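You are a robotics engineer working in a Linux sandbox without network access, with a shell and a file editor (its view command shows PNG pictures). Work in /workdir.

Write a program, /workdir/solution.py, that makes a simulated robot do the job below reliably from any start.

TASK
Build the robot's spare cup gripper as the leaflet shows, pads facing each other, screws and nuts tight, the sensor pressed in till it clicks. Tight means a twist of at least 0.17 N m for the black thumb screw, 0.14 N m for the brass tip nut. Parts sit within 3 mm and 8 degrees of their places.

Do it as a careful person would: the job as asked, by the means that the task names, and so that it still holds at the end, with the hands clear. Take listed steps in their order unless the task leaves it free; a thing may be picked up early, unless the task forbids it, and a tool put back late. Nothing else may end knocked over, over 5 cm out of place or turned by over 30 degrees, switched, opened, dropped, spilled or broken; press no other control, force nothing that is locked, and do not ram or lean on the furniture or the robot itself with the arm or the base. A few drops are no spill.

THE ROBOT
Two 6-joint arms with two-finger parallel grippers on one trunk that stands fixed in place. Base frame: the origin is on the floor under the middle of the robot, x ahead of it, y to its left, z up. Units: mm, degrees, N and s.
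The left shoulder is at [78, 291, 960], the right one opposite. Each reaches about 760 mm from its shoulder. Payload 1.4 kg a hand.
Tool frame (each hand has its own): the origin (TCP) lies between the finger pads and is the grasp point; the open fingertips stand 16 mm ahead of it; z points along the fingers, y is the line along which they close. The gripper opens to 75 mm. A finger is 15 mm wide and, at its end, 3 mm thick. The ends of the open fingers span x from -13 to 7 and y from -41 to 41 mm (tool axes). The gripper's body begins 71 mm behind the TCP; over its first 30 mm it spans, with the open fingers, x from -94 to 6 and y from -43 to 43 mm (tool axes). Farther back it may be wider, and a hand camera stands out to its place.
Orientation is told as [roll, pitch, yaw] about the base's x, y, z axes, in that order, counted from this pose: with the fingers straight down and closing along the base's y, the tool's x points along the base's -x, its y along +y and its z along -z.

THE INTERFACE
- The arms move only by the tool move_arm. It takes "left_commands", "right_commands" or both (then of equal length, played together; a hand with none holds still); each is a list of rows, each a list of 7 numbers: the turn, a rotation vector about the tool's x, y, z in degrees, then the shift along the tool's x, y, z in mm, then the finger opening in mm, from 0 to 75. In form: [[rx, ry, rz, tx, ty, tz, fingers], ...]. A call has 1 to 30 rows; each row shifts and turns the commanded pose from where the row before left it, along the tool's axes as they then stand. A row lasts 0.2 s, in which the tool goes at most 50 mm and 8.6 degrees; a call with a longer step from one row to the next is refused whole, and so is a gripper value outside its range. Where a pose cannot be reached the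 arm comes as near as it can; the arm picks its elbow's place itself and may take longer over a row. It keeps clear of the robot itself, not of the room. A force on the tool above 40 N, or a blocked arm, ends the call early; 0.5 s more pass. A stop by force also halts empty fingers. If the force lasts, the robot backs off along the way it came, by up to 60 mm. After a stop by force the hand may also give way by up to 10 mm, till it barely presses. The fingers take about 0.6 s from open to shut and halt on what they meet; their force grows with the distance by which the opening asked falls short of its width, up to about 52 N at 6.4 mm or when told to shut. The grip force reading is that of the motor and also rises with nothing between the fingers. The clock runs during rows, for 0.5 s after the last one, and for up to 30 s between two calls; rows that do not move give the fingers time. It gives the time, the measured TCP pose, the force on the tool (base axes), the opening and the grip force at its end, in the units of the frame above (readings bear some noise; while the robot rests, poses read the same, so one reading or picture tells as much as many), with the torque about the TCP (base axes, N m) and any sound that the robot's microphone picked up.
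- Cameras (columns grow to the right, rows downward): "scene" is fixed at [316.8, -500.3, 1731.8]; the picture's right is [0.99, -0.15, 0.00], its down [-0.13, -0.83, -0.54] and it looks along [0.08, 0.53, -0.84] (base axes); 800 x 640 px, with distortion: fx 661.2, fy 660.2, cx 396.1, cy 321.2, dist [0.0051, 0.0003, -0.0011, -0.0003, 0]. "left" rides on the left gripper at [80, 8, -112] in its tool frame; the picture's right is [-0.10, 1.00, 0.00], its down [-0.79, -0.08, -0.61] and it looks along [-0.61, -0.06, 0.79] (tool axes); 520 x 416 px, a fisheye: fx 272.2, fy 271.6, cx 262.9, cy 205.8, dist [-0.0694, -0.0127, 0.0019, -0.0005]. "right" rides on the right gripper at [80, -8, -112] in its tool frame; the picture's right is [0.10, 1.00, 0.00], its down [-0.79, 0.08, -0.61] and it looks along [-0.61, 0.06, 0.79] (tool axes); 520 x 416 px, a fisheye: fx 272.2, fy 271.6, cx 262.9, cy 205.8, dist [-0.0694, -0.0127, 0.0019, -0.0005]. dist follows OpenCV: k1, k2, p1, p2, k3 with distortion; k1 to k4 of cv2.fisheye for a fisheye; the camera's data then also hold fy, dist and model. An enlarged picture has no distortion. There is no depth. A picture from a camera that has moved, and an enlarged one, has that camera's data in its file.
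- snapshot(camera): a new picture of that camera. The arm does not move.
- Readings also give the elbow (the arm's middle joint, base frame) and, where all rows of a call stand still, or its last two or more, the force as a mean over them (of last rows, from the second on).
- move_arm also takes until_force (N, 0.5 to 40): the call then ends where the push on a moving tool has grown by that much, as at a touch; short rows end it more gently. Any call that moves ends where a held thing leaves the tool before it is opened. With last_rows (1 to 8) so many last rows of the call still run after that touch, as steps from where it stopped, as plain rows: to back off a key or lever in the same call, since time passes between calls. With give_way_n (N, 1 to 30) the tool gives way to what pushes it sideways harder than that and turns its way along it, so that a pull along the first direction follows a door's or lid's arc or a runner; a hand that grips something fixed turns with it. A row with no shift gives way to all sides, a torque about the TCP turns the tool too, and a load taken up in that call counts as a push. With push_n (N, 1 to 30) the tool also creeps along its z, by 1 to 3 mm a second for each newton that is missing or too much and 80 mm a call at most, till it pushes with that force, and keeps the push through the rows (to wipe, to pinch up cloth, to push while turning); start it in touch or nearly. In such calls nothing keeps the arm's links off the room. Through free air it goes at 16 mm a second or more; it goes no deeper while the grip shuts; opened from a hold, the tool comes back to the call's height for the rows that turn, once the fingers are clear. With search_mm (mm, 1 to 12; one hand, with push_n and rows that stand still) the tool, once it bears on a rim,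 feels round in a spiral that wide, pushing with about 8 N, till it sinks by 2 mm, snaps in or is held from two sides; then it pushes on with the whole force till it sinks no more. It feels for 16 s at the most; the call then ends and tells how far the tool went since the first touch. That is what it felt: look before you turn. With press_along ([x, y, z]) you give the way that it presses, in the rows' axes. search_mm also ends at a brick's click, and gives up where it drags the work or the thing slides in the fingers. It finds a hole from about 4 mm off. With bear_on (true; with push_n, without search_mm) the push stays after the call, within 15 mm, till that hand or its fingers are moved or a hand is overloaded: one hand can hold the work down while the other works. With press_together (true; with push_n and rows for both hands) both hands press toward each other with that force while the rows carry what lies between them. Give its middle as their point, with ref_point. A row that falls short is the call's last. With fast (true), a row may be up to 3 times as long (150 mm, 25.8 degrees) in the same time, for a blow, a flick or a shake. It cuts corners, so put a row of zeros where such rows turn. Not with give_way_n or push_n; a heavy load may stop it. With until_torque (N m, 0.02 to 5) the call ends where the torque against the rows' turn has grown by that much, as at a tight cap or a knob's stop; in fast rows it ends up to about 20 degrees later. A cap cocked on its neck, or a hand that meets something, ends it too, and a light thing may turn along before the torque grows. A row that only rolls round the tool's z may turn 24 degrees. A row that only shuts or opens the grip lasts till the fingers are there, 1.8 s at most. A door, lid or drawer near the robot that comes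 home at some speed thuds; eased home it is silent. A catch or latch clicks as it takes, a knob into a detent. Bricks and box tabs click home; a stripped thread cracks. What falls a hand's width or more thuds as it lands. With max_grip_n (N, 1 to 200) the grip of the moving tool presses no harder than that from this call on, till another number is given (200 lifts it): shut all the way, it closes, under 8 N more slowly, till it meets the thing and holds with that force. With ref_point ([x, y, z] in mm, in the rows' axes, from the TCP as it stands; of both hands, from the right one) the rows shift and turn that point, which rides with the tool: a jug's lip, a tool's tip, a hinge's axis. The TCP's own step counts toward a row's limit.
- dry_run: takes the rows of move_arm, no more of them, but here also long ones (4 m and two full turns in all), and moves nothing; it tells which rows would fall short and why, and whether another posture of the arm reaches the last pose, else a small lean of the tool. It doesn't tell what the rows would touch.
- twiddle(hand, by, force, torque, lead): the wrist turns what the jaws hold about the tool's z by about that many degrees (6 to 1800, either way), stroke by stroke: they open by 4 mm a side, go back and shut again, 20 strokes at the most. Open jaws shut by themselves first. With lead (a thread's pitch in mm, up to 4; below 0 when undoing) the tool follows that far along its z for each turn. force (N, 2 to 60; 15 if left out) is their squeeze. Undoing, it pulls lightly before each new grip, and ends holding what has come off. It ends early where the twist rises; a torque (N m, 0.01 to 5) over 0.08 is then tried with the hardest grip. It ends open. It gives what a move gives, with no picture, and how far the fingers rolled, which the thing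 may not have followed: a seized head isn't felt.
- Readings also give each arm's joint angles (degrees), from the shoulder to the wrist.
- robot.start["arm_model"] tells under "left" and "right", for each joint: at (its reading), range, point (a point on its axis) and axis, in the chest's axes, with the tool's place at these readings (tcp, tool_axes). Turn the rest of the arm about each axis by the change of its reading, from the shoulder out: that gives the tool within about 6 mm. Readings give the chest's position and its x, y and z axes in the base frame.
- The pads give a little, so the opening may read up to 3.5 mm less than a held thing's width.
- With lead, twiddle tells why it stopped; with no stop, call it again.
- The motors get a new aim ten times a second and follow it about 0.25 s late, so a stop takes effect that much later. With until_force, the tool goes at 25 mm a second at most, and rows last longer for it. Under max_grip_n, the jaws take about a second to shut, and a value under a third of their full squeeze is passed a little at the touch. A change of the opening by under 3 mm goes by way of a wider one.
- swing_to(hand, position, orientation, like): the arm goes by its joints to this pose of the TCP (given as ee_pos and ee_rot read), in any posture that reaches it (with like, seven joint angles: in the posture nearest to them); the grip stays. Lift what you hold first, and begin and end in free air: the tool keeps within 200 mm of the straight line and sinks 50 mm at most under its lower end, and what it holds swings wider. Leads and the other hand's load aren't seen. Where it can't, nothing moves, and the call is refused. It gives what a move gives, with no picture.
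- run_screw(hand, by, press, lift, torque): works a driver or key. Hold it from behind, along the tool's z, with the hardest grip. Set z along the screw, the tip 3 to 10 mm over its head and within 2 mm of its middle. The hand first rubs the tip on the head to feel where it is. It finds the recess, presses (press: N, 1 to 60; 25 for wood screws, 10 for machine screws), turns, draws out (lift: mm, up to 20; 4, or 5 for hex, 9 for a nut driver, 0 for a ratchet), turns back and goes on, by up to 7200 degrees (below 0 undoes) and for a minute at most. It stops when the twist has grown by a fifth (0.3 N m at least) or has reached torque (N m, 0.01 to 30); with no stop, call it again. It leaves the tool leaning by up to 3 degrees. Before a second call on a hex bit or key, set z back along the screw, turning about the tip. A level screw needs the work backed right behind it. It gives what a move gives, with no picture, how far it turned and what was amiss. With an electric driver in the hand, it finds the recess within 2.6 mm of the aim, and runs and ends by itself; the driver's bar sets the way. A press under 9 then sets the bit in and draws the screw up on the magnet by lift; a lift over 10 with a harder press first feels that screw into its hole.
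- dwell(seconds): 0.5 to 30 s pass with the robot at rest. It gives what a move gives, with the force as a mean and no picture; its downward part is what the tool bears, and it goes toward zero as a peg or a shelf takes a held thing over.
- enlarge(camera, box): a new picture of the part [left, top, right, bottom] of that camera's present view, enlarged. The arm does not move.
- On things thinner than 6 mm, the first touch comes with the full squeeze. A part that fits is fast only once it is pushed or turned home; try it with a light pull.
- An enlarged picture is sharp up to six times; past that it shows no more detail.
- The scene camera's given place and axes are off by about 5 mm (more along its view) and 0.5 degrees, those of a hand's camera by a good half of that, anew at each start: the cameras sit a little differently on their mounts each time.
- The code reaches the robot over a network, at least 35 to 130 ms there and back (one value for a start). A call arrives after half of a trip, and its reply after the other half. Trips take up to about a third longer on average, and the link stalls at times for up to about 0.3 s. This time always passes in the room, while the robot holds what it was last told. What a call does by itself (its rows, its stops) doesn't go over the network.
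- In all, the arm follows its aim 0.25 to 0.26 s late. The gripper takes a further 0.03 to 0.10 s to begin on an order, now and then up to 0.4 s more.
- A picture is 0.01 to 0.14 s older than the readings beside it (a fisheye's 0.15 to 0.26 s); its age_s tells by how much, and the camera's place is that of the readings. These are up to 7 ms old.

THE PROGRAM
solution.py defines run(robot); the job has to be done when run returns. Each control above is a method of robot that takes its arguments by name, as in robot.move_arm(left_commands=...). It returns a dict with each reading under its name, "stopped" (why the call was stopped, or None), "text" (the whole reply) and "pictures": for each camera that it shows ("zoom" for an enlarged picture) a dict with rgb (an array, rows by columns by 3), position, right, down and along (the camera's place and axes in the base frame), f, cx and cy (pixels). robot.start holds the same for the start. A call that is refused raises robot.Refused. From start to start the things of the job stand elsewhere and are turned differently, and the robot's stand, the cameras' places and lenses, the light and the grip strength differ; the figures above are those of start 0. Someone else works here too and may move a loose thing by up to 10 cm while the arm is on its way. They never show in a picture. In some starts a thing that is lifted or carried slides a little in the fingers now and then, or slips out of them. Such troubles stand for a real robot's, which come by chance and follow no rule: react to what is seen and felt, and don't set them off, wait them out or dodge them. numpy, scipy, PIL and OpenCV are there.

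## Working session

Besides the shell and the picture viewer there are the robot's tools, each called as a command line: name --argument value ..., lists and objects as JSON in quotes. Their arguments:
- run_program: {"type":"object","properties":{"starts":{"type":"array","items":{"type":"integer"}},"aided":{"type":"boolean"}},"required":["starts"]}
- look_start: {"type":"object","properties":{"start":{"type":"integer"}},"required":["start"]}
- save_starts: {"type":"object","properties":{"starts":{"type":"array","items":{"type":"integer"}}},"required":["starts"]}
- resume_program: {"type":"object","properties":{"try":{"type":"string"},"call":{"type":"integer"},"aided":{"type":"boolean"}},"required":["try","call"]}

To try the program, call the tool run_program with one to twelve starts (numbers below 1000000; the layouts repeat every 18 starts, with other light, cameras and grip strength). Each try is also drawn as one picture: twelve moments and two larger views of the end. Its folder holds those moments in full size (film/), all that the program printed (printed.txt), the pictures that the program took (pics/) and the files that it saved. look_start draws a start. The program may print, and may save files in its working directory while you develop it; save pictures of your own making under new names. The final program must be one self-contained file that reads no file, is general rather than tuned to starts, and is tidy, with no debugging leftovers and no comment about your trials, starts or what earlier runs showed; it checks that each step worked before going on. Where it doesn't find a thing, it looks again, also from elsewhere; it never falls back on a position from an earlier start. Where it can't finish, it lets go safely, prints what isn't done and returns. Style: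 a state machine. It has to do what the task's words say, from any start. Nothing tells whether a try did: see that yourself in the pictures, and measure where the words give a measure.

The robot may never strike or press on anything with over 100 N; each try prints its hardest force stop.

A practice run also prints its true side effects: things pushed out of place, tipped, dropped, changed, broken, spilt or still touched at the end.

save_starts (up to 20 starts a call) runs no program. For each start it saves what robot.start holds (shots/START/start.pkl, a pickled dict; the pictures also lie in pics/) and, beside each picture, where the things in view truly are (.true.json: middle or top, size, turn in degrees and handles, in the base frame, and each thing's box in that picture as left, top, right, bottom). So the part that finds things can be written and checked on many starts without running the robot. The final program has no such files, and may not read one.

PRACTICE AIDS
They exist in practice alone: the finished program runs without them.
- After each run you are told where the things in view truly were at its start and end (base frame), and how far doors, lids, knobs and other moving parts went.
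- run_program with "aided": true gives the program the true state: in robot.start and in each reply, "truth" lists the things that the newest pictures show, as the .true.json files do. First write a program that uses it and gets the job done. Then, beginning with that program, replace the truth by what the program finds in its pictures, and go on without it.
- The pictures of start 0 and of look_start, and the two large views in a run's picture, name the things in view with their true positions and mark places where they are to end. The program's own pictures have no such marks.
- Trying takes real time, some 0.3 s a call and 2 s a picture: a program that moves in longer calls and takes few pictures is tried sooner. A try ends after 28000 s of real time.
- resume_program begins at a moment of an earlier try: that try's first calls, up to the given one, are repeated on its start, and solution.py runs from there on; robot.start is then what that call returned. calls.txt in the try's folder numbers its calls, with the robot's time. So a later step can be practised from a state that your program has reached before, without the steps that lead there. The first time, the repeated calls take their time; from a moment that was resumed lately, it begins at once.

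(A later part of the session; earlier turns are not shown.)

```bash
cd /workdir; cat src/mb_job.py
```

```text
from ma_skills import *


# ----------------------------------------------------------------------------
# The job as a state machine: each state returns the next one
# ----------------------------------------------------------------------------

class Job:
    PATIENCE = 10

    def __init__(self, robot):
        self.cell = Cell(robot)
        self.steps = leaflet_steps()
        self.seats = [seat for step in self.steps for seat in step]
        self.untrued = list(self.steps[-1])
        self.handling = self.winding = None
        self.setbacks = self.relays = self.searches = 0

    def run(self, state=None):
        state = state or self.locate
        while state:
            try:
                state = self.enter(state)
            except Exception as trouble:
                log('' if isinstance(trouble, Setback) else __import__('traceback').format_exc())
                print("Setback:", trouble)
                log("SETBACK", trouble)
                self.setbacks += 1
                state = self.recover if self.setbacks < self.PATIENCE + 3 else self.abandon if state != self.abandon else None
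        self.report()

    def enter(self, state):
        return state()

    def report(self):
        missing = ["%s not %s" % (seat.kind.name, "fastened" if seat.part else "in place")
                   for seat in self.seats if not (seat.part and seat.fastened)]
        print("Not done: " + ", ".join(missing) if missing else "The gripper is built.")

    def open_steps(self):
        return [free for step in self.steps if (free := [seat for seat in step if not seat.part])]

    def progress(self):
        self.setbacks = self.relays = 0
        for arm in self.cell.arms:
            arm.failures = []

    # Finding things

    def locate(self):
        """Find the housing and the leaflet, moving the arms out of the scene camera's way as needed."""
        cell = self.cell
        for heading in (-45, -100, -15):
            for arm in cell.arms:
                arm.parked[0] = heading
                cell.park(arm)
            if cell.find_housing():
                break
        else:
            raise Setback("the housing is not to be seen")
        for arm in cell.arms:
            arm.parked = cell.parking(arm)
            cell.park(arm)
        cell.find_leaflet()
        return self.take_stock

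    def take_stock(self):
        """Look for the parts that are unaccounted for with the scene camera, also behind the parked arms."""
        cell = self.cell
        for aside in (0, -28, 28):
            for arm in cell.arms:
                cell.park(arm, aside)
            if "board" not in cell.fixtures:
                survey(cell, cell.scene_view, cell.area(-560, 560), [BOARD, COVER])
            kinds = cell.wanted()
            for x in (-380, 0, 380):
                survey(cell, cell.scene_view, cell.area(x - 200, x + 200), kinds)
            cell.prune()
            if not cell.wanted():
                break
        for arm in cell.arms:
            cell.park(arm)
        return self.look_closer if cell.wanted() else self.choose

    def look_closer(self):
        """Look for them with the hands' cameras, from other places each time."""
        cell = self.cell
        self.searches += 1
        spots = grid((0, -200, 200, -400, 400), (-90, 90)) if self.searches % 2 else grid((-100, 100, -300, 300, -480, 480), (-150, 0, 150))
        for spot in apply(cell.housing, raised(spots, -HOUSING_HEIGHT)):
            if cell.wanted() and (arm := cell.look_down_on(spot)):
                survey(cell, arm.view, spot + grid((-130, 130), (-130, 130), (0,)), cell.wanted())
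                cell.prune()
        return self.choose

    def choose(self):
        cell, open_steps = self.cell, self.open_steps()
        log('stock', [(p.kind.name, p.frame[:2, 3].round(), int(tilt_of(p.frame)), round(p.score, 2)) for p in cell.loose()])
        if self.setbacks >= self.PATIENCE or self.relays >= self.PATIENCE:
            return self.finish
        cell.prune()
        if any(seat.part and not seat.fastened for seat in self.seats):
            return self.tighten
        if not open_steps:
            return self.true_up if self.untrued else self.finish
        if not self.handling:
            foresee(cell, open_steps)
        seats = open_steps[0]
        if not cell.loose(seats[0].kind):
            raise Setback("no %s is in sight" % seats[0].kind.name)
        move = plan_ahead(cell, open_steps[1:]) or plan(cell, seats)
        if move is None:
            cell.parts = [part for part in cell.parts if part not in cell.loose(seats[0].kind)]
            raise Setback("no arm can bring the %s to its seat" % seats[0].kind.name)
        log('PLAN', move.part.kind.name, move.arm.side, 'cost %.1f' % move.cost, 'lean', [round(np.sign(-(f @ move.hold.tool)[2, 0]) * (180 - tilt_of(f @ move.hold.tool))) for f in (move.start, move.end)], 'seat' if move.seat else 'rough' if move.hold.rough else 'relay')
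        cell.calibrate(move.arm)
        self.handling = Handling(cell, move)
        return self.pick

    # Fitting one part

    def pick(self):
        self.handling.pick()
        return self.offer if self.handling.seat else self.relay

    def relay(self):
        self.relays += 1
        self.handling.set_down(self.handling.move.end)
        return self.take_stock if self.cell.lacking(self.handling.kind) > 0 else self.choose

    def offer(self):
        self.handling.offer()
        return self.push_home

    def push_home(self):
        self.handling.push_home()
        return self.let_go

    def let_go(self):
        self.handling.release()
        return self.inspect

    def inspect(self):
        """See that the part has stayed in its seat, and all the way down."""
        cell, handling = self.cell, self.handling
        part, seat = handling.part, handling.seat
        found = cell.sight_seated(handling.arm, seat, part)
        if found.score < 0.4 or found.count < 25 or handling.fallen:
            found = max(found, cell.sight_seated(cell.look_at(handling.arm, seat), seat, part), key=Fit.evidence)
        if handling.fallen:
            found = max(found, cell.sight_perched(handling.arm, seat, part), key=Fit.evidence)
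        height = (apply(found.frame, handling.sole()) - apply(seat.frame(cell.housing), handling.sole()))[:, 2].max()
        log('SEATED', part.kind.name, round(found.score, 2), step_of(inv(seat.home(cell.housing)) @ found.frame), found.count)
        if found.score < (0.52 if handling.fallen else 0.3):
            cell.lose(part)
            raise Setback("the %s is not in its seat" % part.kind.name)
        part.frame, handling.fallen = found.frame, False
        home = cell.clicked if part.kind is SENSOR else height < seat.rest * (part.kind in THREADED) + 1.8 + 0.4 * handling.retakes
        if not home:
            return self.retake
        part.seat, seat.part, seat.fastened = seat, part, part.kind not in THREADED
        if part.kind is not RACK:
            part.frame = shifted(seat.frame(cell.housing), UP * height * (part.kind in THREADED))
        self.progress()
        return self.choose

    def retake(self):
        if not self.handling.retake() or self.handling.retakes > 2:
            raise Setback("the %s does not go home" % self.handling.kind.name)
        return self.push_home

    def wind_on(self, seat):
        """Bring a hand over a screw or nut."""
        strokes = plan_strokes(self.cell, seat)
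        if strokes is None:
            raise Setback("no arm can turn the %s" % seat.kind.name)
        log('STROKES', strokes[0].side, 180 - tilt_of(strokes[2]), strokes[3])
        self.cell.calibrate(strokes[0])
        self.winding = Winding(self.cell, seat, *strokes)
        self.winding.hover()
        return self.winding

    def tighten(self):
        seat = next(seat for seat in self.seats if seat.part and not seat.fastened)
        winding = self.wind_on(seat)
        winding.descend()
        tight = winding.wind()
        winding.withdraw()
        winding.sight()
        self.winding = None
        if not tight or winding.height() > 2.2:
            raise Setback("the %s is not tight" % seat.kind.name)
        seat.fastened = True
        self.progress()
        return self.choose

    def true_up(self):
        """Leave a rack, with all that it carries, where the leaflet shows it."""
        seat = self.untrued[0]
        winding = self.wind_on(seat)
        for leeway in (1.2, 1.3, 1.5, 1.8, 2.0):
            log('NOTE rack astray %.1f' % rack_astray(self.cell, winding.arm, seat, 60))
            if abs(rack_astray(self.cell, winding.arm, seat, 60)) < leeway:
                break
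            winding.centre()
            winding.withdraw()
            winding.sight()
        self.winding = None
        self.untrued.remove(seat)
        return self.choose

    # Setbacks, and the end

    def recover(self):
        """Free the hand, whatever went wrong, and see what lies where now."""
        cell, handling, winding, self.winding = self.cell, self.handling, self.winding, None
        if cell.housing is None:
            return self.locate
        if cell.working:
            cell.working.failures.append(cell.working.tool())
        if winding:
            winding.withdraw()
        if handling and handling.arm.held:
            if handling.holding():
                return self.put_back
            if handling.note_fall():
                return self.inspect
            cell.lose(handling.part)
        cell.prune()
        return self.take_stock if cell.wanted() else self.choose

    def put_back(self):
        handling = self.handling
        if not handling.draw_out():
            handling.arm.relax()
            return self.let_go
        handling.set_down(handling.move.start)
        return self.take_stock if self.cell.wanted() else self.choose

    def abandon(self):
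        """Put down what is held, right where the hand is."""
        if self.handling and (arm := self.handling.arm).held:
            arm.steer(shifted(arm.tool(), UP * (TABLE + 16 - arm.tool()[2, 3])), 4.0, False, until_force=14)
            arm.relax()
            self.handling.release()

    def finish(self):
        for arm in self.cell.arms:
            self.cell.park(arm)


def run(robot):
    Job(robot).run()
```

```bash
cd /workdir; cat src/m7_cell.py src/m8_finder.py
```

```text
from m6_arm import *
def log(*a): pass


# ----------------------------------------------------------------------------
# The work cell: what stands where. Everything is told relative to the housing as it was first found.
# ----------------------------------------------------------------------------

FREE = np.array([30.0, 30, 30, 10, 10, 10])
BENCH = rect(-570, 560, -300, 190)


class Part:
    """One part of the kit. hole: its place in the board, if it stands in a hole there."""

    def __init__(self, kind, frame, score, hole=None):
        self.kind, self.frame, self.score, self.hole = kind, frame, score, hole
        self.seat, self.outlook = None, 0.0

    def centre(self):
        return apply(self.frame, self.kind.shape.ball()[0])

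    def corners(self):
        return apply(self.frame, self.kind.shape.corners())


@functools.lru_cache(None)
def platform_shape(margin=0):
    shape = Shape("platform")
    shape.block(rect(-110, 150 + margin, -420 - margin, 420 + margin), 800 - margin, 848 + margin)
    shape.block(circle(30 + margin, -40, count=8), 848, 1500)
    for y in (-300, 300):
        shape.block(circle(38 + margin, 60, y, 12), 848, 1000)
    return shape


class Cell:
    def __init__(self, robot):
        self.robot = robot
        self.arms = [Arm(self, side) for side in ("left", "right")]
        self.lens = robot.start["pictures"]["scene"]
        self.eye = camera_of(self.lens)
        self.housing = None
        self.fixtures = {"platform": (platform_shape(), np.eye(4))}
        self.parts = []
        self.working = None
        self.clicked = self.littered = False

    def call(self, name, **arguments):
        reply = getattr(self.robot, name)(**arguments)
        for arm in self.arms:
            if arm.side + "_ee_pos" in reply:
                arm.read(reply)
        for sound in re.findall("snap|click|pop", " ".join(re.findall("heard.*", reply["text"].lower()))):
            self.clicked = sound != "pop"
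        return reply

    def add(self, part):
        if part.kind is BOARD:
            self.fixtures["board"] = BOARD.shape, part.frame
            self.parts += [Part(DOWEL, part.frame @ flat(x, y, 6), 0.6, flat(x, y, 6)) for x, y in DOWEL_HOLES]
            return
        if part.kind is COVER:
            self.fixtures.setdefault("cradle", (CRADLE, part.frame))
        self.parts.append(part)

    def lose(self, part):
        self.parts.remove(part)
        self.littered = True

    def prune(self):
        """Where more of a kind have been seen than the kit holds, forget those that show least clearly now."""
        for kind in KINDS:
            for part in self.loose(kind) * (self.lacking(kind) < 0):
                found = self.fit_resting(kind, [part.frame], self.scene_view(part.corners(), 20), 6.0, part)
                if found.count > 40 and found.score < 0.4:
                    part.score = found.score
            while self.lacking(kind) < 0:
                self.parts.remove(min(self.loose(kind), key=lambda part: part.score))

    def area(self, x0, x1):
        return apply(self.housing, grid((x0, x1), (-220, 190), (-HOUSING_HEIGHT, -20)))

    def loose(self, kind=None):
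        held = [arm.held for arm in self.arms]
        return [part for part in self.parts if kind in (None, part.kind) and not part.seat and part not in held]

    def lacking(self, kind):
        return kind.count - sum(part.kind is kind for part in self.parts)

    def wanted(self):
        return [kind for kind in KINDS if self.lacking(kind) > 0]

    def standing(self, *left_out):
        """The shape and pose of everything that is not in a hand."""
        left_out += tuple(arm.held for arm in self.arms)
        return list(self.fixtures.values()) + [(part.kind.shape, part.frame) for part in self.parts if part not in left_out]

    def room(self, solids, enough, *left_out, floor=True):
        """The room round some solids, as far as it is less than enough. From itself the robot keeps wide open jaws off."""
        room, things = enough, self.standing(*left_out)
        centres = np.array([apply(frame, shape.ball()[0]) for shape, frame in things])
        radii = np.array([shape.ball()[1] for shape, _ in things])
        for shape, frame in solids:
            if floor:
                room = min(room, apply(frame, shape.corners())[:, 2].min() - TABLE)
            room = min(room, clearance(jaws_shape(75) if shape.name == "jaws" else shape, frame, platform_shape(14), np.eye(4), max(room, 1.0)))
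            centre, radius = shape.ball()
            for k in np.flatnonzero(norm(centres - apply(frame, centre)) < radii + radius + room):
                room = min(room, clearance(shape, frame, *things[k], max(room, 1.0)))
        return room

    def blockers(self, *left_out):
        held = [(arm.held.kind.shape, arm.tool() @ arm.grasp, 1.5) for arm in self.arms if arm.held and arm.held not in left_out]
        return held + [(shape, frame, 0.0) for shape, frame in self.standing(*left_out)]

    def scene_view(self, points=None, margin=8.0):
        box = [0, 0, *np.shape(self.lens["rgb"])[1::-1]]
        if points is not None:
            local = apply(inv(self.eye), points)
            local = np.vstack([local + corner for corner in grid((-margin, margin), (-margin, margin), (0,))])
            box = box_round(self.lens, local, np.array(box[2:]) / 6)
        picture = self.call("enlarge", camera="scene", box=box)["pictures"]["zoom"]
        screens = [(shape, inv(self.eye) @ frame, grow + 1) for arm in self.arms for shape, frame, grow in arm.blockers()]
        return View(picture, self.eye, screens)

    def ledges(self):
        """The faces of the work that a fallen part may lie on: a frame on each, and its half sizes."""
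        covered = any(part.seat and part.kind is COVER for part in self.parts)
        faces = ([(6, (114, 28))] if covered else [(-9.75, (78, 19.5)), (0, (114, 28))]) + [(-61, (89, 59))]
        return [(self.housing @ flat(z=z), half) for z, half in faces] * self.littered

    def supports(self, kind):
        """All faces that a thing of this kind may stand on, in the order in which they hide one another."""
        sizes = {"board": (16, (125, 60))} if kind is not COVER else {"board": (16, (125, 60)), "cradle": (0, (40, 30))}
        faces = [(self.fixtures[name][1] @ flat(z=top), half) for name, (top, half) in sizes.items() if name in self.fixtures]
        floor = TABLE + (12 if kind is COVER and "cradle" not in self.fixtures else 0)
        return self.ledges() + faces + [(flat(z=floor), np.inf)]

    def fit_resting(self, kind, frames, view, reach, *left_out):
        """Fit a part that rests on something level, near one of these poses."""
        slack = slack_about(frames[0], pose(apply(frames[0], kind.shape.ball()[0])), (5, 5, 0.5, 0.4, 0.4, 10))
        return search([view], [(kind.shape, np.eye(4))], frames, reach, slack, self.blockers(*left_out), keep=min(len(frames), 3))

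    # Keeping the arms apart

    def parking(self, arm):
        """The folded posture in which an arm hides least of the table from the scene camera."""
        table = np.vstack([grid(span(550, 50), span(160, 40), (-HOUSING_HEIGHT,)), grid(span(120, 10), span(30, 15), (0, 80))])
        table, choices = apply(self.housing, table), []
        for heading in (-10, -35, -60, -85, -110):
            joints = Arm.FOLDED + (heading, 0, 0, 0, 0, 0)
            solids = arm.solids(arm.tool_at(joints)) + [(arm.links(joints), np.eye(4))]
            share = np.any([hidden(table, self.eye[:3, 3], *solid) for solid in solids], 0).mean()
            choices.append((share + abs(heading + 40) * 1e-4, joints))
        return min(choices, key=lambda choice: choice[0])[1]

    def strain(self, arm, tools, rise):
        """How badly an arm works at each of these tool poses, and up to so far above them."""
        raised_tools = tools.copy()
        raised_tools[:, 2, 3] += rise
        (joints, spare), (_, spare_above) = arm.chain.inverse(tools), arm.chain.inverse(raised_tools)
        lean = np.degrees(np.arccos(np.clip(-tools[:, 2, 2], -1, 1)))
        sight = np.degrees(np.arcsin(tools[:, 2, :3] @ unit(arm.mount[:3, 3])))
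        cost = ((np.maximum(78 - joints[:, 2], 0) / 18) ** 2 + (lean / 45) ** 2 + (np.maximum(35 - sight, 0) / 20) ** 2
                + (np.maximum(20 - np.minimum(spare, spare_above + 4), 0) / 8) ** 2 + (joints[:, 5] / 200) ** 2
                + 1.5 * arm.wariness(tools))
        other = self.arms[self.arms[0] is arm]
        apart = norm((tools[:, :3, 3] - other.chain.forward(other.parked)[0][:3, 3])[:, :2])
        return np.where((spare > 7) & (spare_above > 3) & (apart > 190), cost, np.inf)

    def park(self, arm, aside=0.0):
        joints = np.r_[np.clip(arm.parked[0] + aside, -120, 0), arm.parked[1:]]
        if np.abs(joints - arm.joints).max() > 5:
            arm.swing(joints)
        arm.trim = np.eye(4)
        self.working = None

    def make_way(self, arm):
        if self.working not in (None, arm):
            self.park(self.working)
        self.working = arm

    # Finding the housing, and the cameras from it

    def housing_guesses(self, view):
        """Places where a picture shows a bright rim round a dark pocket."""
        xs, ys, pitch = np.arange(-100, 950, 3.0), np.arange(-850, 850, 3.0), 3.0
        plan, inside = plan_view(view, flat(z=TABLE + HOUSING_HEIGHT), xs, ys)
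        tone = np.log(plan.min(2) + 15).astype(np.float32)
        stencil, guesses = grid(span(120, pitch), span(120, pitch), (0,)), []
        for yaw in range(0, 180, 4):
            x, y = np.abs(apply(flat(yaw=-yaw), stencil)[:, :2]).T.reshape(2, 81, 81)
            rim, pocket = (x < 112) & (y < 27) & ((x > 79) | (y > 20)), (x < 74) & (y < 15)
            light, dark = (cv2.filter2D(tone, -1, (mask / mask.sum()).astype(np.float32)) for mask in (rim, pocket))
            uneven = cv2.filter2D(tone ** 2, -1, (rim / rim.sum()).astype(np.float32)) - light ** 2
            match = (light - dark - np.sqrt(np.abs(uneven))) * inside
            row, column = np.unravel_index(match.argmax(), match.shape)
            guesses.append((match.max(), flat(xs[row], ys[column], TABLE + HOUSING_HEIGHT, yaw)))
        guesses.sort(key=lambda guess: -guess[0])
        apart = []
        for _, frame in guesses:
            if all(gap(frame, other)[0] > 60 for other in apart):
                apart.append(frame)
        return apart[:3]

    def find_housing(self):
        group = [(HOUSING, np.eye(4))]
        for guess in self.housing_guesses(self.scene_view()):
            view = self.scene_view(apply(guess, HOUSING.corners()), 15)
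            found = search([view], group, [guess @ flat(yaw=yaw) for yaw in (-2, 0, 2)], 12, (12, 12, 8, 1, 1, 3))
            if found.score > 0.55 and found.count > 150:
                level = flat(*found.frame[:2, 3], TABLE + HOUSING_HEIGHT, yaw_of(found.frame))
                self.eye = level @ inv(fit([view], group, found.frame, FREE, reaches=(3,)).frame) @ self.eye
                self.housing = level @ flat(yaw=180 * (level[:2, 1] @ level[:2, 3] > 0))
                self.fixtures["housing"] = HOUSING, self.housing
                return True
        return False

    def find_leaflet(self):
        view, group = self.scene_view(), [(LEAFLET, np.eye(4))]
        frames = [self.housing @ flat(x, y, -HOUSING_HEIGHT, yaw) for x, y, yaw in grid(span(240, 80), (-200, -280), span(24, 3))]
        found = search([view], group, frames, 45, (30, 30, 3, 0.5, 0.5, 4), self.blockers(), keep=3)
        if found.score > 0.5:
            self.fixtures["leaflet"] = LEAFLET, found.frame
        return found.score > 0.5

    def sight_work(self, arm, views, reach=5.0):
        """Find the hand camera from the housing in its pictures. Returns whether that worked."""
        firm = [part for part in self.parts if part.seat and part.kind is COVER]
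        group = [(HOUSING, np.eye(4))] + [(part.kind.shape, inv(self.housing) @ part.frame) for part in firm]
        blockers = [blocker for blocker in self.blockers(*firm) if blocker[0] is not HOUSING]
        camera = views[0].camera
        carried = carry_step(inv(self.housing) @ camera)
        stiffness = np.linalg.inv(carried @ arm.calibration.uncertainty(arm.joints) @ carried.T * 2)
        frames = [self.housing @ flat(yaw=yaw) for yaw in span(reach / 8, 3)] if reach > 16 else [self.housing]
        found = search(views, group, frames, reach, stiffness, blockers, level=False, keep=1 + 2 * (reach > 16))
        if found.score < 0.5 or found.count < 40:
            return False
        seen_from = self.housing @ inv(found.frame) @ camera
        carried = carry_step(inv(camera) @ found.frame)
        arm.calibration.learn(arm.joints, seen_from, carried @ np.linalg.inv(found.information + stiffness / 50) @ carried.T)
        arm.trim = seen_from @ inv(arm.calibration.camera(arm.joints))
        for view in views:
            view.camera = seen_from
        return True

    def sight_tower(self, rack, views):
        """Find a rack anew, with all that it carries: it can slide in the housing, and rock a little."""
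        tower = [part for part in self.parts if part.seat and part.seat.root() is rack]
        firm = [part for part in tower if part.kind not in (PAD, NUT)]
        before, guided = rack.part.frame, rack.home(self.housing)
        group = [(part.kind.shape, inv(before) @ part.frame) for part in firm]
        steps = grid(span(7, 0.35), (-0.3, 0.3), (0,), span(1.5, 0.375), (0,), (0,))
        found = search_along(views, group, guided @ flat((inv(guided) @ before)[0, 3]), steps,
                             (8, 0.5, 0.3, 0.7, 0.6, 0.7), self.blockers(*firm))
        if found.score > 0.35:
            for part in tower:
                part.frame = found.frame @ inv(before) @ part.frame
        for part in firm:
            if part.kind is not RACK:
                nominal = part.kind.nearest(part.seat.frame(self.housing), part.frame)
                found = fit(views, [(part.kind.shape, np.eye(4))], part.frame, (0.3, 0.3, 0.2, 0.3, 0.3, 3),
                            self.blockers(part), (6, 3), nominal)
                part.frame = found.frame if found.score > 0.4 and gap(found.frame, nominal)[0] < 1.2 else nominal
        for part in tower:
            if part.kind is PAD:
                part.frame = part.seat.frame(self.housing)

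    def sight_seat(self, arm, seat, points, reach=2.0):
        """Measure anew where a hand and a seat are. Returns the views, which show these points too."""
        along = np.clip(seat.home(np.eye(4))[0, 3], -80, 80)
        wider = np.vstack([apply(self.housing, grid((along - 36, along + 36), (-28, 28), (0,))), points])
        views = [arm.view(wider, reach + 2), self.scene_view(wider)]
        if not self.sight_work(arm, views[:1], reach + 3):
            self.sight_work(arm, views[:1], 15)
        if not views[0].inside(views[0].project(points)).all() and seat.kind is not COVER:
            views.insert(0, arm.view(points, reach + 12))
< truncated 9 characters >f seat.root().kind is RACK and seat.root().part:
            self.sight_tower(seat.root(), views)
        return views

    def sight_seated(self, arm, seat, part):
        """Look along a seat's axis for a part that is not held. Returns the best match."""
        views = self.sight_seat(arm, seat, apply(seat.frame(self.housing), part.kind.shape.corners()) + UP * 4, 4.0)
        slides = span(5, 0.5) if part.kind is RACK else (0,)
        tilts = span(4, 0.5) if part.kind is COVER else (0,)
        steps = grid(slides, (0,), np.arange(-1, min(seat.entries[-1], 16) + 2, 0.4), (0,), tilts, (0,))
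        slack = np.maximum((0.6, 0.6, 0, 1, 1, 2), np.ptp(steps, axis=0))
        return search_along(views, [(part.kind.shape, np.eye(4))], seat.frame(self.housing), steps, slack, self.blockers(part))

    def sight_perched(self, arm, seat, part):
        """Look for a part that has fallen onto the mouth of its seat. Returns the best match."""
        frames = [shifted(seat.frame(self.housing), UP * seat.entries[0]) @ flat(yaw=yaw) for yaw in span(24, 8)]
        views = self.sight_seat(arm, seat, apply(frames[3], part.kind.shape.corners()), 6.0)
        return search(views, [(part.kind.shape, np.eye(4))], frames, 5, (3, 3, 2, 4, 4, 5), self.blockers(part), keep=3)

    def look_at(self, arm, seat):
        """Bring a hand's camera to where it has a free, slanting view of a seat and leaves one to the scene camera."""
        spot = apply(seat.home(self.housing), UP * (seat.kind.height - 2))
        tools, joints = arm.viewpoints(spot, (250, 320), (4, 16))
        eyes = (tools @ arm.mount)[:, :3, 3]
        for k in np.argsort(np.abs(unit(eyes - spot)[:, 2] - 0.7) + norm(joints - arm.joints) / 300)[:200]:
            screened = any(hidden(spot[None], eyes[k], *thing, 3)[0] for thing in self.standing(*self.loose(seat.kind)))
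            if not screened and self.room(arm.solids(tools[k]), 25) >= 25:
                arm.travel(tools[k], within=0)
                break
        return arm

    def look_down_on(self, spot):
        """Bring a hand's camera over a spot; returns that arm, or None."""
        for arm in sorted(self.arms, key=lambda arm: norm(spot - arm.chain.base)):
            tools, joints = arm.viewpoints(spot, (330, 400, 480), (4, 16))
            steep = unit((tools @ arm.mount)[:, :3, 3] - spot)[:, 2] - 0.001 * np.abs(joints - Chain.SQUARE)[:, 4:].sum(1)
            for k in np.argsort(-steep)[:40]:
                if steep[k] > 0.55 and tools[k, 2, 3] > TABLE + 140 and self.room(arm.solids(tools[k], 75), 35) >= 35:
                    self.calibrate(arm)
                    arm.travel(tools[k], Arm.WIDEST, 0)
                    return arm
        return None

    def calibrate(self, arm):
        """Look at the housing from all round, and at the arm's own fingers, unless that has been done."""
        if arm.calibrated:
            return
        target = self.housing[:3, 3]
        tools, joints = arm.viewpoints(target, (280, 360, 450, 560), (4, 16))
        eyes = (tools @ arm.mount)[:, :3, 3] - target
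        usable = (tools[:, 2, 3] > TABLE + 165) & (unit(eyes)[:, 2] > 0.42)
        tools, joints, far = tools[usable], joints[usable], norm(eyes[usable])
        novelty, chosen = np.full(len(tools), 90.0), []
        while len(chosen) < 7 and novelty.max() > 0:
            best = np.argmax(novelty * np.maximum(1.6 - far / 500, 0.1))
            if self.room(arm.solids(tools[best]), 60) >= 60:
                chosen.append(joints[best])
                novelty = np.minimum(novelty, norm((joints - joints[best]) * (2, 1.5, 1, 1, 1, 0.6)))
            novelty[best] = 0
        finger_views = []
        while chosen:
            arm.trim = np.eye(4)
            arm.swing(chosen.pop(int(np.argmin([norm(choice - arm.joints) for choice in chosen]))), 50)
            reach = (70, 45, 30, 25)[min(len(arm.calibration.sightings), 3)]
            self.sight_work(arm, [arm.view(apply(self.housing, HOUSING.corners()), reach * 0.7)], reach)
            if len(chosen) % 2:
                finger_views.append(arm.view(apply(arm.tool(), grid((6,), (-36, 36), (-25, 18)))))
                finger_views[-1].camera, finger_views[-1].screens = arm.mount, ()
        found = search(finger_views, [(jaws_shape(50), np.eye(4))], [np.eye(4)], 9, (3, 3, 3, 0.25, 0.25, 0.25), level=False, keep=3)
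        if len(arm.calibration.sightings) < 4 or found.score < 0.4:
            raise Setback("the %s hand's camera could not be calibrated" % arm.side)
        arm.mount = inv(found.frame) @ arm.mount
        arm.calibrated = True
from m7_cell import *


# ----------------------------------------------------------------------------
# Finding loose things: patches of odd colour on the bench, matched first by silhouette, then by edges
# ----------------------------------------------------------------------------

DEBUG=0
def paint(mask, shape, pixels):
    """Fill in the silhouette of a shape, given the pixels of its corners."""
    pixels, first = np.clip(pixels * 8, -1e5, 1e5).round().astype(np.int32), 0
    for points, _ in shape.blocks:
        cv2.fillConvexPoly(mask, cv2.convexHull(pixels[first:first + len(points)]), 1, shift=3)
        first += len(points)
    return mask


def widened(mask, reach):
    size = 2 * int(np.ceil(reach)) + 1
    return cv2.dilate(mask.astype(np.uint8), cv2.getStructuringElement(cv2.MORPH_ELLIPSE, (size, size))) > 0


class Scan:
    """Where a view shows something on the bench that no known thing accounts for."""

    def __init__(self, cell, view, spot):
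        self.cell, self.view = cell, view
        self.scale = min(1.0, view.mm_per_pixel(spot) / 0.7)
        self.mm = view.mm_per_pixel(spot) / self.scale
        small = cv2.resize(view.tone, None, fx=self.scale, fy=self.scale, interpolation=cv2.INTER_AREA)
        red, green, blue = np.log(cv2.GaussianBlur(small, (0, 0), 0.6) + 4).transpose(2, 0, 1)
        colours = np.dstack([red - green, green - blue, green])
        self.size = green.shape
        self.pixels = self.enlarged(np.indices(self.size)[::-1].transpose(1, 2, 0))
        ground = apply(inv(cell.housing), view.at_height(self.pixels, TABLE))[..., :2]
        self.open = ((ground > BENCH.min(0)) & (ground < BENCH.max(0))).all(-1)
        board = np.zeros(self.size, bool)
        for shape, frame, _ in cell.blockers() + [(s, view.camera @ place, g) for s, place, g in view.screens]:
            if shape is BOARD.shape:
                board = self.silhouette(shape, frame)
            else:
                self.cover(shape, frame)
        bare = colours[self.open & ~board] if (self.open & ~board).any() else colours[0]
        colours -= np.median(bare[bare[:, 2] < np.percentile(bare[:, 2], 25) + 0.4], axis=0)
        wood = np.median(colours[board], axis=0)[:2] if board.any() else np.ones(2)
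        woody = np.clip(colours[..., :2] @ wood / (wood @ wood), 0, 1.3) * widened(board, 5 / self.mm)
        self.odd = np.clip((norm(colours[..., :2] - woody[..., None] * wood) - 0.11) / 0.05, -1, 1)
        self.hue, self.tone = np.degrees(np.arctan2(colours[..., 1], colours[..., 0])), colours[..., 2]
        if "board" not in cell.fixtures:
            self.odd = np.maximum(self.odd, np.clip((self.tone - 0.45) / 0.1, -1, 1))
        for face in filter(np.any, [self.bare_face(*ledge) for ledge in cell.ledges()]):
            strays = np.abs(colours[face] - np.median(colours[face], axis=0))
            unlike = norm(strays / np.maximum(5 * np.median(strays, axis=0), (0.16, 0.16, 0.42)))
            self.odd[face], self.open[face] = np.clip((unlike - 1) / 0.3, -1, 1), True

    def bare_face(self, frame, half):
        """The mask of what shows of a ledge, less its holes and bolts."""
        bodies = [(shape, place) for shape, place in self.cell.standing() if shape in (HOUSING, COVER.shape)]
        spots = self.view.at_height(self.pixels, frame[2, 3] + 0.5)
        face = (np.abs(apply(inv(frame), spots)[..., :2]) < half).all(-1)
        face[face] = np.any([shape.distance(apply(inv(place), spots[face] - UP * 2)) < 0 for shape, place in bodies], 0)
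        face[face] = self.view.shows(spots[face], self.cell.blockers())
        marred = (~face).astype(np.uint8)
        for hole in [apply(place, path) for shape, place in bodies for path in shape.paths if np.ptp(path, axis=0).max() < 40]:
            if abs(hole[0, 2] - frame[2, 3]) < 2:
                cv2.fillConvexPoly(marred, self.project(hole).clip(-1e4, 1e4).round().astype(np.int32), 1)
        return ~widened(marred, 2 / self.mm)

    def enlarged(self, pixels):
        return (pixels + 0.5) / self.scale - 0.5

    def project(self, points):
        return (self.view.project(points) + 0.5) * self.scale - 0.5

    def silhouette(self, shape, frame):
        return paint(np.zeros(self.size, np.uint8), shape, self.project(apply(frame, shape.corners()))) > 0

    def cover(self, shape, frame):
        self.open &= ~widened(self.silhouette(shape, frame), (4 if shape.ball()[1] > 100 else 2) / self.mm)

    def patches(self):
        """Masks of the unexplained patches, the largest first."""
        odd = cv2.morphologyEx((self.open & (self.odd > 0.5)).astype(np.uint8), cv2.MORPH_OPEN, np.ones((2, 2)))
        count, labels = cv2.connectedComponents(widened(odd, 2 / self.mm).astype(np.uint8))
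        areas = np.bincount(labels[odd > 0], minlength=count) * self.mm ** 2
        return [(labels == k) & (odd > 0) for k in np.argsort(-areas) if areas[k] > 45]

    def extent(self, patch):
        """Points round whatever makes a patch."""
        pixels = self.enlarged(cv2.convexHull(cv2.findNonZero(patch.astype(np.uint8))).reshape(-1, 2))
        return self.view.at_height(pixels, TABLE + 10)

    def evidence(self, kind, where=...):
        """From 1 where a pixel has the colour of this kind to -1 where it shows bare table."""
        hue, stray, darkest, lightest = kind.colour
        odd, tone = self.odd[where], self.tone[where]
        likely = (np.abs(wrap(self.hue[where] - hue)) < stray) & (tone > darkest) & (tone < lightest)
        dark = np.clip(-tone / 0.4 - 0.7, 0, 1.5 if kind.colour is BLACK else 1)
        plain = odd * (1 - dark) * (0.4 if kind.colour is STEEL else 1)
        return (np.where(odd > 0, odd * likely, plain) * self.open[where]).astype(np.float32)

    def suggests(self, kind, patch):
        """Whether enough of a patch has the colour of a kind."""
        area = (self.evidence(kind, patch) > 0).sum()
        return area > 0.2 * patch.sum() and area * self.mm ** 2 > 0.05 * kind.shape.ball()[1] ** 2

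    def guesses(self, kind, patch):
        """For each way that a kind can lie: how much of a patch it accounts for, and its likeliest poses."""
        evidence = self.evidence(kind)
        rows, columns = np.nonzero(patch & (evidence > 0))
        centre, radius = kind.shape.ball()
        middle = np.array([columns.mean(), rows.mean()])
        coarse = max(1.0, radius / self.mm / 32)
        half = int(1.25 * radius / self.mm / coarse)
        reach = int(min(0.7 * radius / self.mm + 0.2 * max(np.ptp(rows), np.ptp(columns)), 80 / self.mm) / coarse)
        window = cv2.warpAffine(cv2.GaussianBlur(evidence, (0, 0), 0.4 * coarse),
                                np.c_[np.eye(2) / coarse, half + reach - middle / coarse], (2 * (half + reach) + 1,) * 2)
        for rest, _ in kind.rests:
            height, matches = apply(rest, centre)[2], []
            footing = self.footing(middle, height, kind)
            for yaw in kind.yaws(rest, 15 / max(1, radius // 28, kind.turns // 2)):
                pixels = (self.project(apply(flat(*footing, yaw) @ rest, kind.shape.corners())) - middle) / coarse + half
                template = paint(np.zeros((2 * half + 1,) * 2, np.float32), kind.shape, pixels)
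                _, match, _, shift = cv2.minMaxLoc(cv2.matchTemplate(window, template, cv2.TM_CCORR))
                if match > 0.2 * template.sum():
                    matches.append((match * coarse ** 2, yaw, middle + np.subtract(shift, reach) * coarse))
            matches.sort(key=lambda entry: -entry[0])
            if matches:
                yield matches[0][0], kind, [flat(*self.footing(pixel, height, kind), yaw) @ rest
                                            for match, yaw, pixel in matches[:12] if match > 0.85 * matches[0][0]]

    def footing(self, pixel, height, kind):
        """Where a thing stands whose middle shows at this pixel, so high over its foot."""
        for frame, half in self.cell.supports(kind):
            spot = self.view.at_height(self.enlarged(pixel), frame[2, 3] + height) - UP * height
            if (np.abs(apply(inv(frame), spot)[:2]) < half).all():
                return spot

    def identify(self, patch, kinds):
        """The part that makes a patch, or None."""
        guesses = [guess for kind in kinds if self.suggests(kind, patch) for guess in self.guesses(kind, patch)]
        best, merit = None, 0.0
        for match, kind, frames in guesses:
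            if all(match > (0.85 if other is kind else 0.55) * rival for rival, other, _ in guesses):
                found = self.cell.fit_resting(kind, frames, self.view, 5.0)
                found.score -= 0.07 * (tilt_of(found.frame) > 20)
                worth = found.evidence() * match
                if DEBUG: print(kind.name,round(match),round(tilt_of(found.frame)),round(yaw_of(found.frame)),round(found.score,2),found.count,round(worth))
                if found.score > 0.4 and worth > merit:
                    best, merit = Part(kind, found.frame, found.score), worth
        return best

    def parts(self, kinds, extent):
        """Add to the cell the parts that show within these points, and return them."""
        wanted = np.zeros(self.size, np.uint8)
        cv2.fillConvexPoly(wanted, cv2.convexHull(self.project(extent).round().astype(np.int32)), 1)
        found = []
        for _ in range(12):
            patch = next((patch & self.open for patch in self.patches() if wanted[patch].mean() > 0.3), None)
            if patch is None:
                break
            if part := self.identify(patch, kinds):
                found.append(part)
                self.cell.add(part)
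                self.cover(part.kind.shape, part.frame)
            if self.open[patch].mean() > 0.9:
                self.open &= ~widened(patch, 1)
        return found


def survey(cell, look, area, kinds):
    """Look at an area, then closely at each odd patch in it, and add what is recognised to the cell."""
    wide = Scan(cell, look(area), area.mean(0))
    for patch in wide.patches():
        if (patch & wide.open).sum() * wide.mm ** 2 < 45 or not any(wide.suggests(kind, patch) for kind in kinds):
            continue
        extent = wide.extent(patch)
        close = Scan(cell, look(extent, 35), extent.mean(0))
        for part in close.parts(kinds, extent):
            wide.cover(part.kind.shape, part.frame)
```

```bash
cd /workdir; cat src/m9_plan.py
```

```text
from m8_finder import *


# ----------------------------------------------------------------------------
# Planning: which arm holds a part how, and where it sets it down on the way if one hold will not do
# ----------------------------------------------------------------------------

class Hold:
    """A way to hold a kind of part: the tool's pose in the part's frame."""

    def __init__(self, kind, tool, width, cost, rough):
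        self.kind, self.tool, self.width, self.cost, self.rough = kind, tool, width, cost, rough

    def fits(self):
        return all(clearance(shape, self.tool, self.kind.shape, np.eye(4), 3) > 0.5
                   for shape in (jaws_shape(self.width + (8 if self.rough else 3)), wrist_shape()))


@functools.lru_cache(None)
def holds_of(kind):
    """Each grip at every pitch; slanting fingers take the part nearer to their leading corner."""
    holds, pitches = [], [-55, -45, -35, -25, *range(-170, 181, 10)]
    for grip in kind.grips + kind.rough_grips:
        (point, heading, width, depths), rough = grip, grip in kind.rough_grips
        for side, pitch, depth in itertools.product((0,) if kind.round else (0, 180), pitches, depths):
            tool = (flat(*point, heading + side) @ spin(y=pitch) @ pose(axes=FINGERS_DOWN)
                    @ flat(2.5 * np.sin(np.radians(2 * pitch)), 0, depth - 16))
            cost = 0.25 * (depths[0] - depth) + 0.03 * norm(np.subtract(point, kind.grips[0][0]))
            holds.append(Hold(kind, tool, width, cost + 2.5 * rough, rough))
    return holds


class Move:
    """One arm takes a part from one pose to another, which is a seat or a place on the table."""

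    def __init__(self, part, arm, hold, start, end, seat, cost):
        self.part, self.arm, self.hold, self.start, self.end, self.seat, self.cost = part, arm, hold, start, end, seat, cost


class Planner:
    """A graph of places and of holds by an arm; an edge is a tool pose, checked for room only when it is wanted."""

    RELAY = 2.5
    SIDE_ROOM = 6

    def __init__(self, cell, parts, seats):
        self.cell, self.kind, self.holds = cell, parts[0].kind, holds_of(parts[0].kind)
        self.parts, self.seats = parts, seats
        self.edges = []
        self.places = [self.levelled(part.frame) for part in self.parts]
        self.places += [shifted(seat.home(cell.housing), UP * seat.rest) for seat in seats]
        self.ends = len(self.places)
        self.connect(range(len(self.parts)), 0.5, 60)
        self.connect(range(len(self.parts), self.ends), 1.0, seats[0].top + 25)

    def levelled(self, frame):
        """A round part's pose, turned about its axis so that the jaws close level if it lies."""
        lying = self.kind.round and abs(frame[2, 2]) < 0.9
        return frame @ flat(yaw=np.degrees(np.arctan2(frame[2, 1], frame[2, 0]))) if lying else frame

    def connect(self, numbers, care, rise, extra=0.0):
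        """Add the edges of some places."""
        hold_tools, hold_costs, rough = (np.array([getattr(hold, key) for hold in self.holds]) for key in ("tool", "cost", "rough"))
        local = self.kind.alike[:, None] @ hold_tools[None]
        for number in numbers:
            place = self.places[number]
            heights = place[2] @ local
            usable = (heights[..., 2] < -0.25) & (np.abs(heights[..., 1]) < 0.35)
            if number >= len(self.parts):
                usable &= ~rough | (number >= self.ends and tilt_of(place) < 5)
                usable[np.arange(len(usable)) % (3 if self.kind.round else 1) > 0] = False
            alike, hold = np.nonzero(usable)
            lowest = [(heights[alike, hold] @ raised(shape.corners(), 1).T).min(1) for shape in (jaws_shape(20), wrist_shape())]
            floor = min(TABLE, apply(place, self.kind.shape.corners())[:, 2].min())
            clear = (lowest[0] > floor + 0.5) & (lowest[1] > floor + 6)
            alike, hold = alike[clear], hold[clear]
            tools = place @ local[alike, hold]
            for index, arm in enumerate(self.cell.arms):
                cost = care * self.cell.strain(arm, tools, rise) + hold_costs[hold] / 2 + extra + 0.01
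                self.edges.append(np.c_[np.full(len(hold), number), 2 * hold + index, alike, cost, 0 * hold][cost < 50])

    def add_relays(self, nearest=-150):
        """Add free spots on the table, with every way for the part to lie there. A screw may be let topple over."""
        cell, kind = self.cell, self.kind
        rests = list(kind.rests)
        if kind is SCREW and any(tilt_of(part.frame) > 170 for part in self.parts):
            rests.append((kind.grounded(spin(y=100)), 16))
        radius = min(norm(apply(kind.rests[0][0], kind.shape.corners())[:, :2]).max(), 60)
        pillar = Shape("pillar")
        pillar.block(circle(radius, count=12), 0, 40)
        spots = apply(cell.housing, grid(span(420, 30), np.arange(nearest, 160 - radius, 30), (-HOUSING_HEIGHT,)))
        spots = np.vstack([spots] + [np.r_[part.centre()[:2], TABLE] for part in self.parts if nearest < 0])
        rooms = np.array([min(clearance(pillar, pose(spot), *thing, 30) for thing in cell.standing(*self.near(spot)))
                          for spot in spots])
        left, right = (norm((spots - arm.chain.base)[:, :2]) for arm in cell.arms)
        wishes = [np.maximum(left, right)] + [np.abs(far - wish) + share * norm(spots - cell.housing[:3, 3])
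                                              for far in (left, right) for wish, share in ((270, 0.2), (400, 0.2), (520, 0.2), (430, -0.1))]
        spots = list(spots[np.unique([np.argmin(wish - 5 * rooms + 1e4 * (rooms < 10)) for wish in wishes])])
        if kind is COVER and "board" in cell.fixtures:
            spots += list(apply(cell.fixtures["board"][1], grid((-70, 0, 70), (0,), (16,))))
        for spot, (rest, tipping) in itertools.product(spots, rests):
            if tipping > 15:
                first, lying = len(self.places), abs(rest[2, 2]) < 0.9
                self.places += [flat(*spot, yaw) @ rest for yaw in kind.yaws(rest, 20)]
                self.connect(range(first, len(self.places)), 0.5, 60, self.RELAY / 2 + lying * (1 + kind.round) + 10 / tipping)

    def near(self, spot):
        return [part for part in self.parts if norm((part.centre() - spot)[:2]) < 1]

    def crowding(self, number, node, frame):
        """What it costs that the hand has little room at a place, or a poor view of it."""
        hold, arm = self.holds[node // 2], self.cell.arms[node % 2]
        if not hold.fits:
            return np.inf
        tool, room = frame @ hold.tool, 8.0
        seated = len(self.parts) <= number < self.ends
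        left_out = self.near(apply(frame, self.kind.shape.ball()[0])) + self.parts * (len(self.parts) == 1)
        if number >= self.ends and self.cell.room([(self.kind.shape, shifted(frame, UP * 9))], 8, *left_out) < 7:
            return np.inf
        wide = hold.width + (self.SIDE_ROOM if seated else 2 * self.SIDE_ROOM)
        for rise, opening in ((0, wide), (0, hold.width), (12, wide), (30, wide), (55, wide)):
            raised_tool = shifted(tool, UP * rise)
            room = min(self.cell.room([(jaws_shape(opening), raised_tool)], room, *left_out, floor=False),
                       self.cell.room([(wrist_shape(), raised_tool)], room + 5, *left_out) - 5)
            if room < 0.8:
                return np.inf
        return 3 / room - 3 / 8 + self.blindness(arm, tool, frame, left_out, seated)

    def blindness(self, arm, tool, frame, left_out, seated):
        rise = UP * self.seats[0].entries[-1] * seated
        tool, corners = shifted(tool, rise), self.kind.shape.corners()
        points, eye = apply(frame, corners[::len(corners) // 24 + 1]) + rise, apply(tool, arm.mount[:3, 3])
        cost = 3 * np.any([hidden(points, eye, *thing, -2) for thing in self.cell.standing(*left_out)], 0).mean() ** 2
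        if seated:
            solids = arm.solids(tool, 20)[:2] + [(arm.links(arm.chain.inverse(tool)[0][0]), np.eye(4))]
            cost += 0.5 * np.any([hidden(points, self.cell.eye[:3, 3], *solid) for solid in solids], 0).mean()
            cost += (max(np.degrees(np.arcsin(unit(eye - tool[:3, 3])[2])) - 62, 0) / 18) ** 2
        return cost

    def easiest_pick(self):
        """What it costs at the least to pick up the first part."""
        edges, least = np.vstack(self.edges[:2]), np.inf
        for _, node, alike, cost, _ in edges[np.argsort(edges[:, 3])]:
            if cost < least:
                least = min(least, cost + self.crowding(0, int(node), self.places[0] @ self.kind.alike[int(alike)]))
        return least

    def best(self, direct=True):
        """The first move on the cheapest way from a part to a seat, or None."""
        edges = np.vstack(self.edges)
        self.edges = [edges]
        count, (place, node, alike) = len(self.places), edges[:, :3].astype(int).T
        source = place < len(self.parts)
        for _ in range(1500):
            reach, carried = np.full(count, np.inf), np.full(2 * len(self.holds), np.inf)
            reach[len(self.parts):self.ends] = 0
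            for _ in range(0 if count == self.ends else 3):
                np.minimum.at(carried, node, np.where(source, np.inf, reach[place] + edges[:, 3]))
                np.minimum.at(reach, place, carried[node] + edges[:, 3])
            fetched, ending = carried + np.inf, ~source if direct else place >= self.ends
            np.minimum.at(fetched, node, np.where(ending, reach[place] + edges[:, 3], np.inf))
            totals = np.where(source, fetched[node] + edges[:, 3], np.inf)
            if totals.min(initial=np.inf) == np.inf:
                break
            way = [totals.argmin()]
            for _ in range(count):
                way.append(np.argmin(np.where(ending & (node == node[way[-1]]), reach[place] + edges[:, 3], np.inf)))
                at, ending = place[way[-1]], ~source
                if at < self.ends:
                    break
                way.append(np.argmin(np.where(place == at, carried[node] + edges[:, 3], np.inf)))
            frames = [self.places[place[k]] @ self.kind.alike[alike[k]] for k in way]
            if edges[way, 4].all():
                seat = self.seats[at - len(self.parts)] if len(way) == 2 else None
                hold, index = divmod(node[way[0]], 2)
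                return Move(self.parts[place[way[0]]], self.cell.arms[index], self.holds[hold], *frames[:2], seat, totals.min())
            for k, frame in zip(way, frames):
                if not edges[k, 4]:
                    edges[k, 3:] += self.crowding(place[k], node[k], frame), 1
        return None


def plan(cell, seats):
    """The next move toward one of these seats. A part that lies on the work comes first."""
    parts = cell.loose(seats[0].kind)
    planner = Planner(cell, [part for part in parts if part.centre()[2] > TABLE + 60][:1] or parts, seats)
    move = planner.best()
    if move is None or move.cost > Planner.RELAY + 1.5:
        planner.add_relays()
        move = planner.best() or move
    return move


def foresee(cell, steps):
    """Note on each part how hard it will be to pick up when its turn comes, with the assembly grown so far."""
    real = cell.parts
    for seats in steps:
        ghosts = [Part(seat.kind, seat.home(cell.housing), 1.0) for seat in seats]
        parts, cell.parts = cell.loose(seats[0].kind), cell.parts + ghosts[1:]
        for part in parts:
            part.outlook = Planner(cell, [part], seats).easiest_pick()
        cell.parts = [part for part in cell.parts if part not in parts] + ghosts[:1]
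    cell.parts = real


def plan_ahead(cell, later_steps):
    """A move that fetches a part from where the growing assembly would put it out of reach, or None."""
    for seats in later_steps:
        for part in cell.loose(seats[0].kind):
            if part.outlook > 5 and (planner := Planner(cell, [part], seats)).easiest_pick() < part.outlook - 3:
                planner.add_relays(nearest=30)
                if move := planner.best(direct=False):
                    return move
    return None


def plan_strokes(cell, seat):
    """The arm, the tool's pose and the clockwise stroke from it that turn a screw or nut soonest."""
    frame, angles, best = seat.frame(cell.housing), np.arange(0, -720, -10.0), (np.inf, None)
    for hold in holds_of(seat.kind):
        if hold.tool[2, 2] > -0.3 or not hold.fits:
            continue
        tools = orbit(frame @ hold.tool, frame[:3, 3], angles)
        roomy = [cell.room([(jaws_shape(hold.width + 9), tool), (wrist_shape(), tool)], 4, seat.part) >= 3.5 for tool in tools[:36]]
        for arm in cell.arms:
            joints, spare = arm.chain.inverse(tools)
            smooth = np.abs(np.diff(joints, axis=0, prepend=joints[:1])).max(1) < 30
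            for elbow in (60, 45, 30):
                usable = np.tile(roomy, 2) & smooth & (spare > 9) & (joints[:, 2] > elbow) & (cell.strain(arm, tools, 30) < np.inf)
                for first, last in np.flatnonzero(np.diff(np.r_[0, usable, 0])).reshape(-1, 2):
                    stroke = angles[first] - angles[last - 1]
                    cost = (110 / (stroke + 1e-3) + (60 - elbow) / 50 + 1 + hold.tool[2, 2] + hold.cost / 3
                            + 0.2 * (arm is not cell.working) + 0.3 * arm.wariness(tools[first:last]).mean())
                    if stroke > 20 and cost < best[0]:
                        best = cost, (arm, hold, tools[first], stroke)
    return best[1]
```

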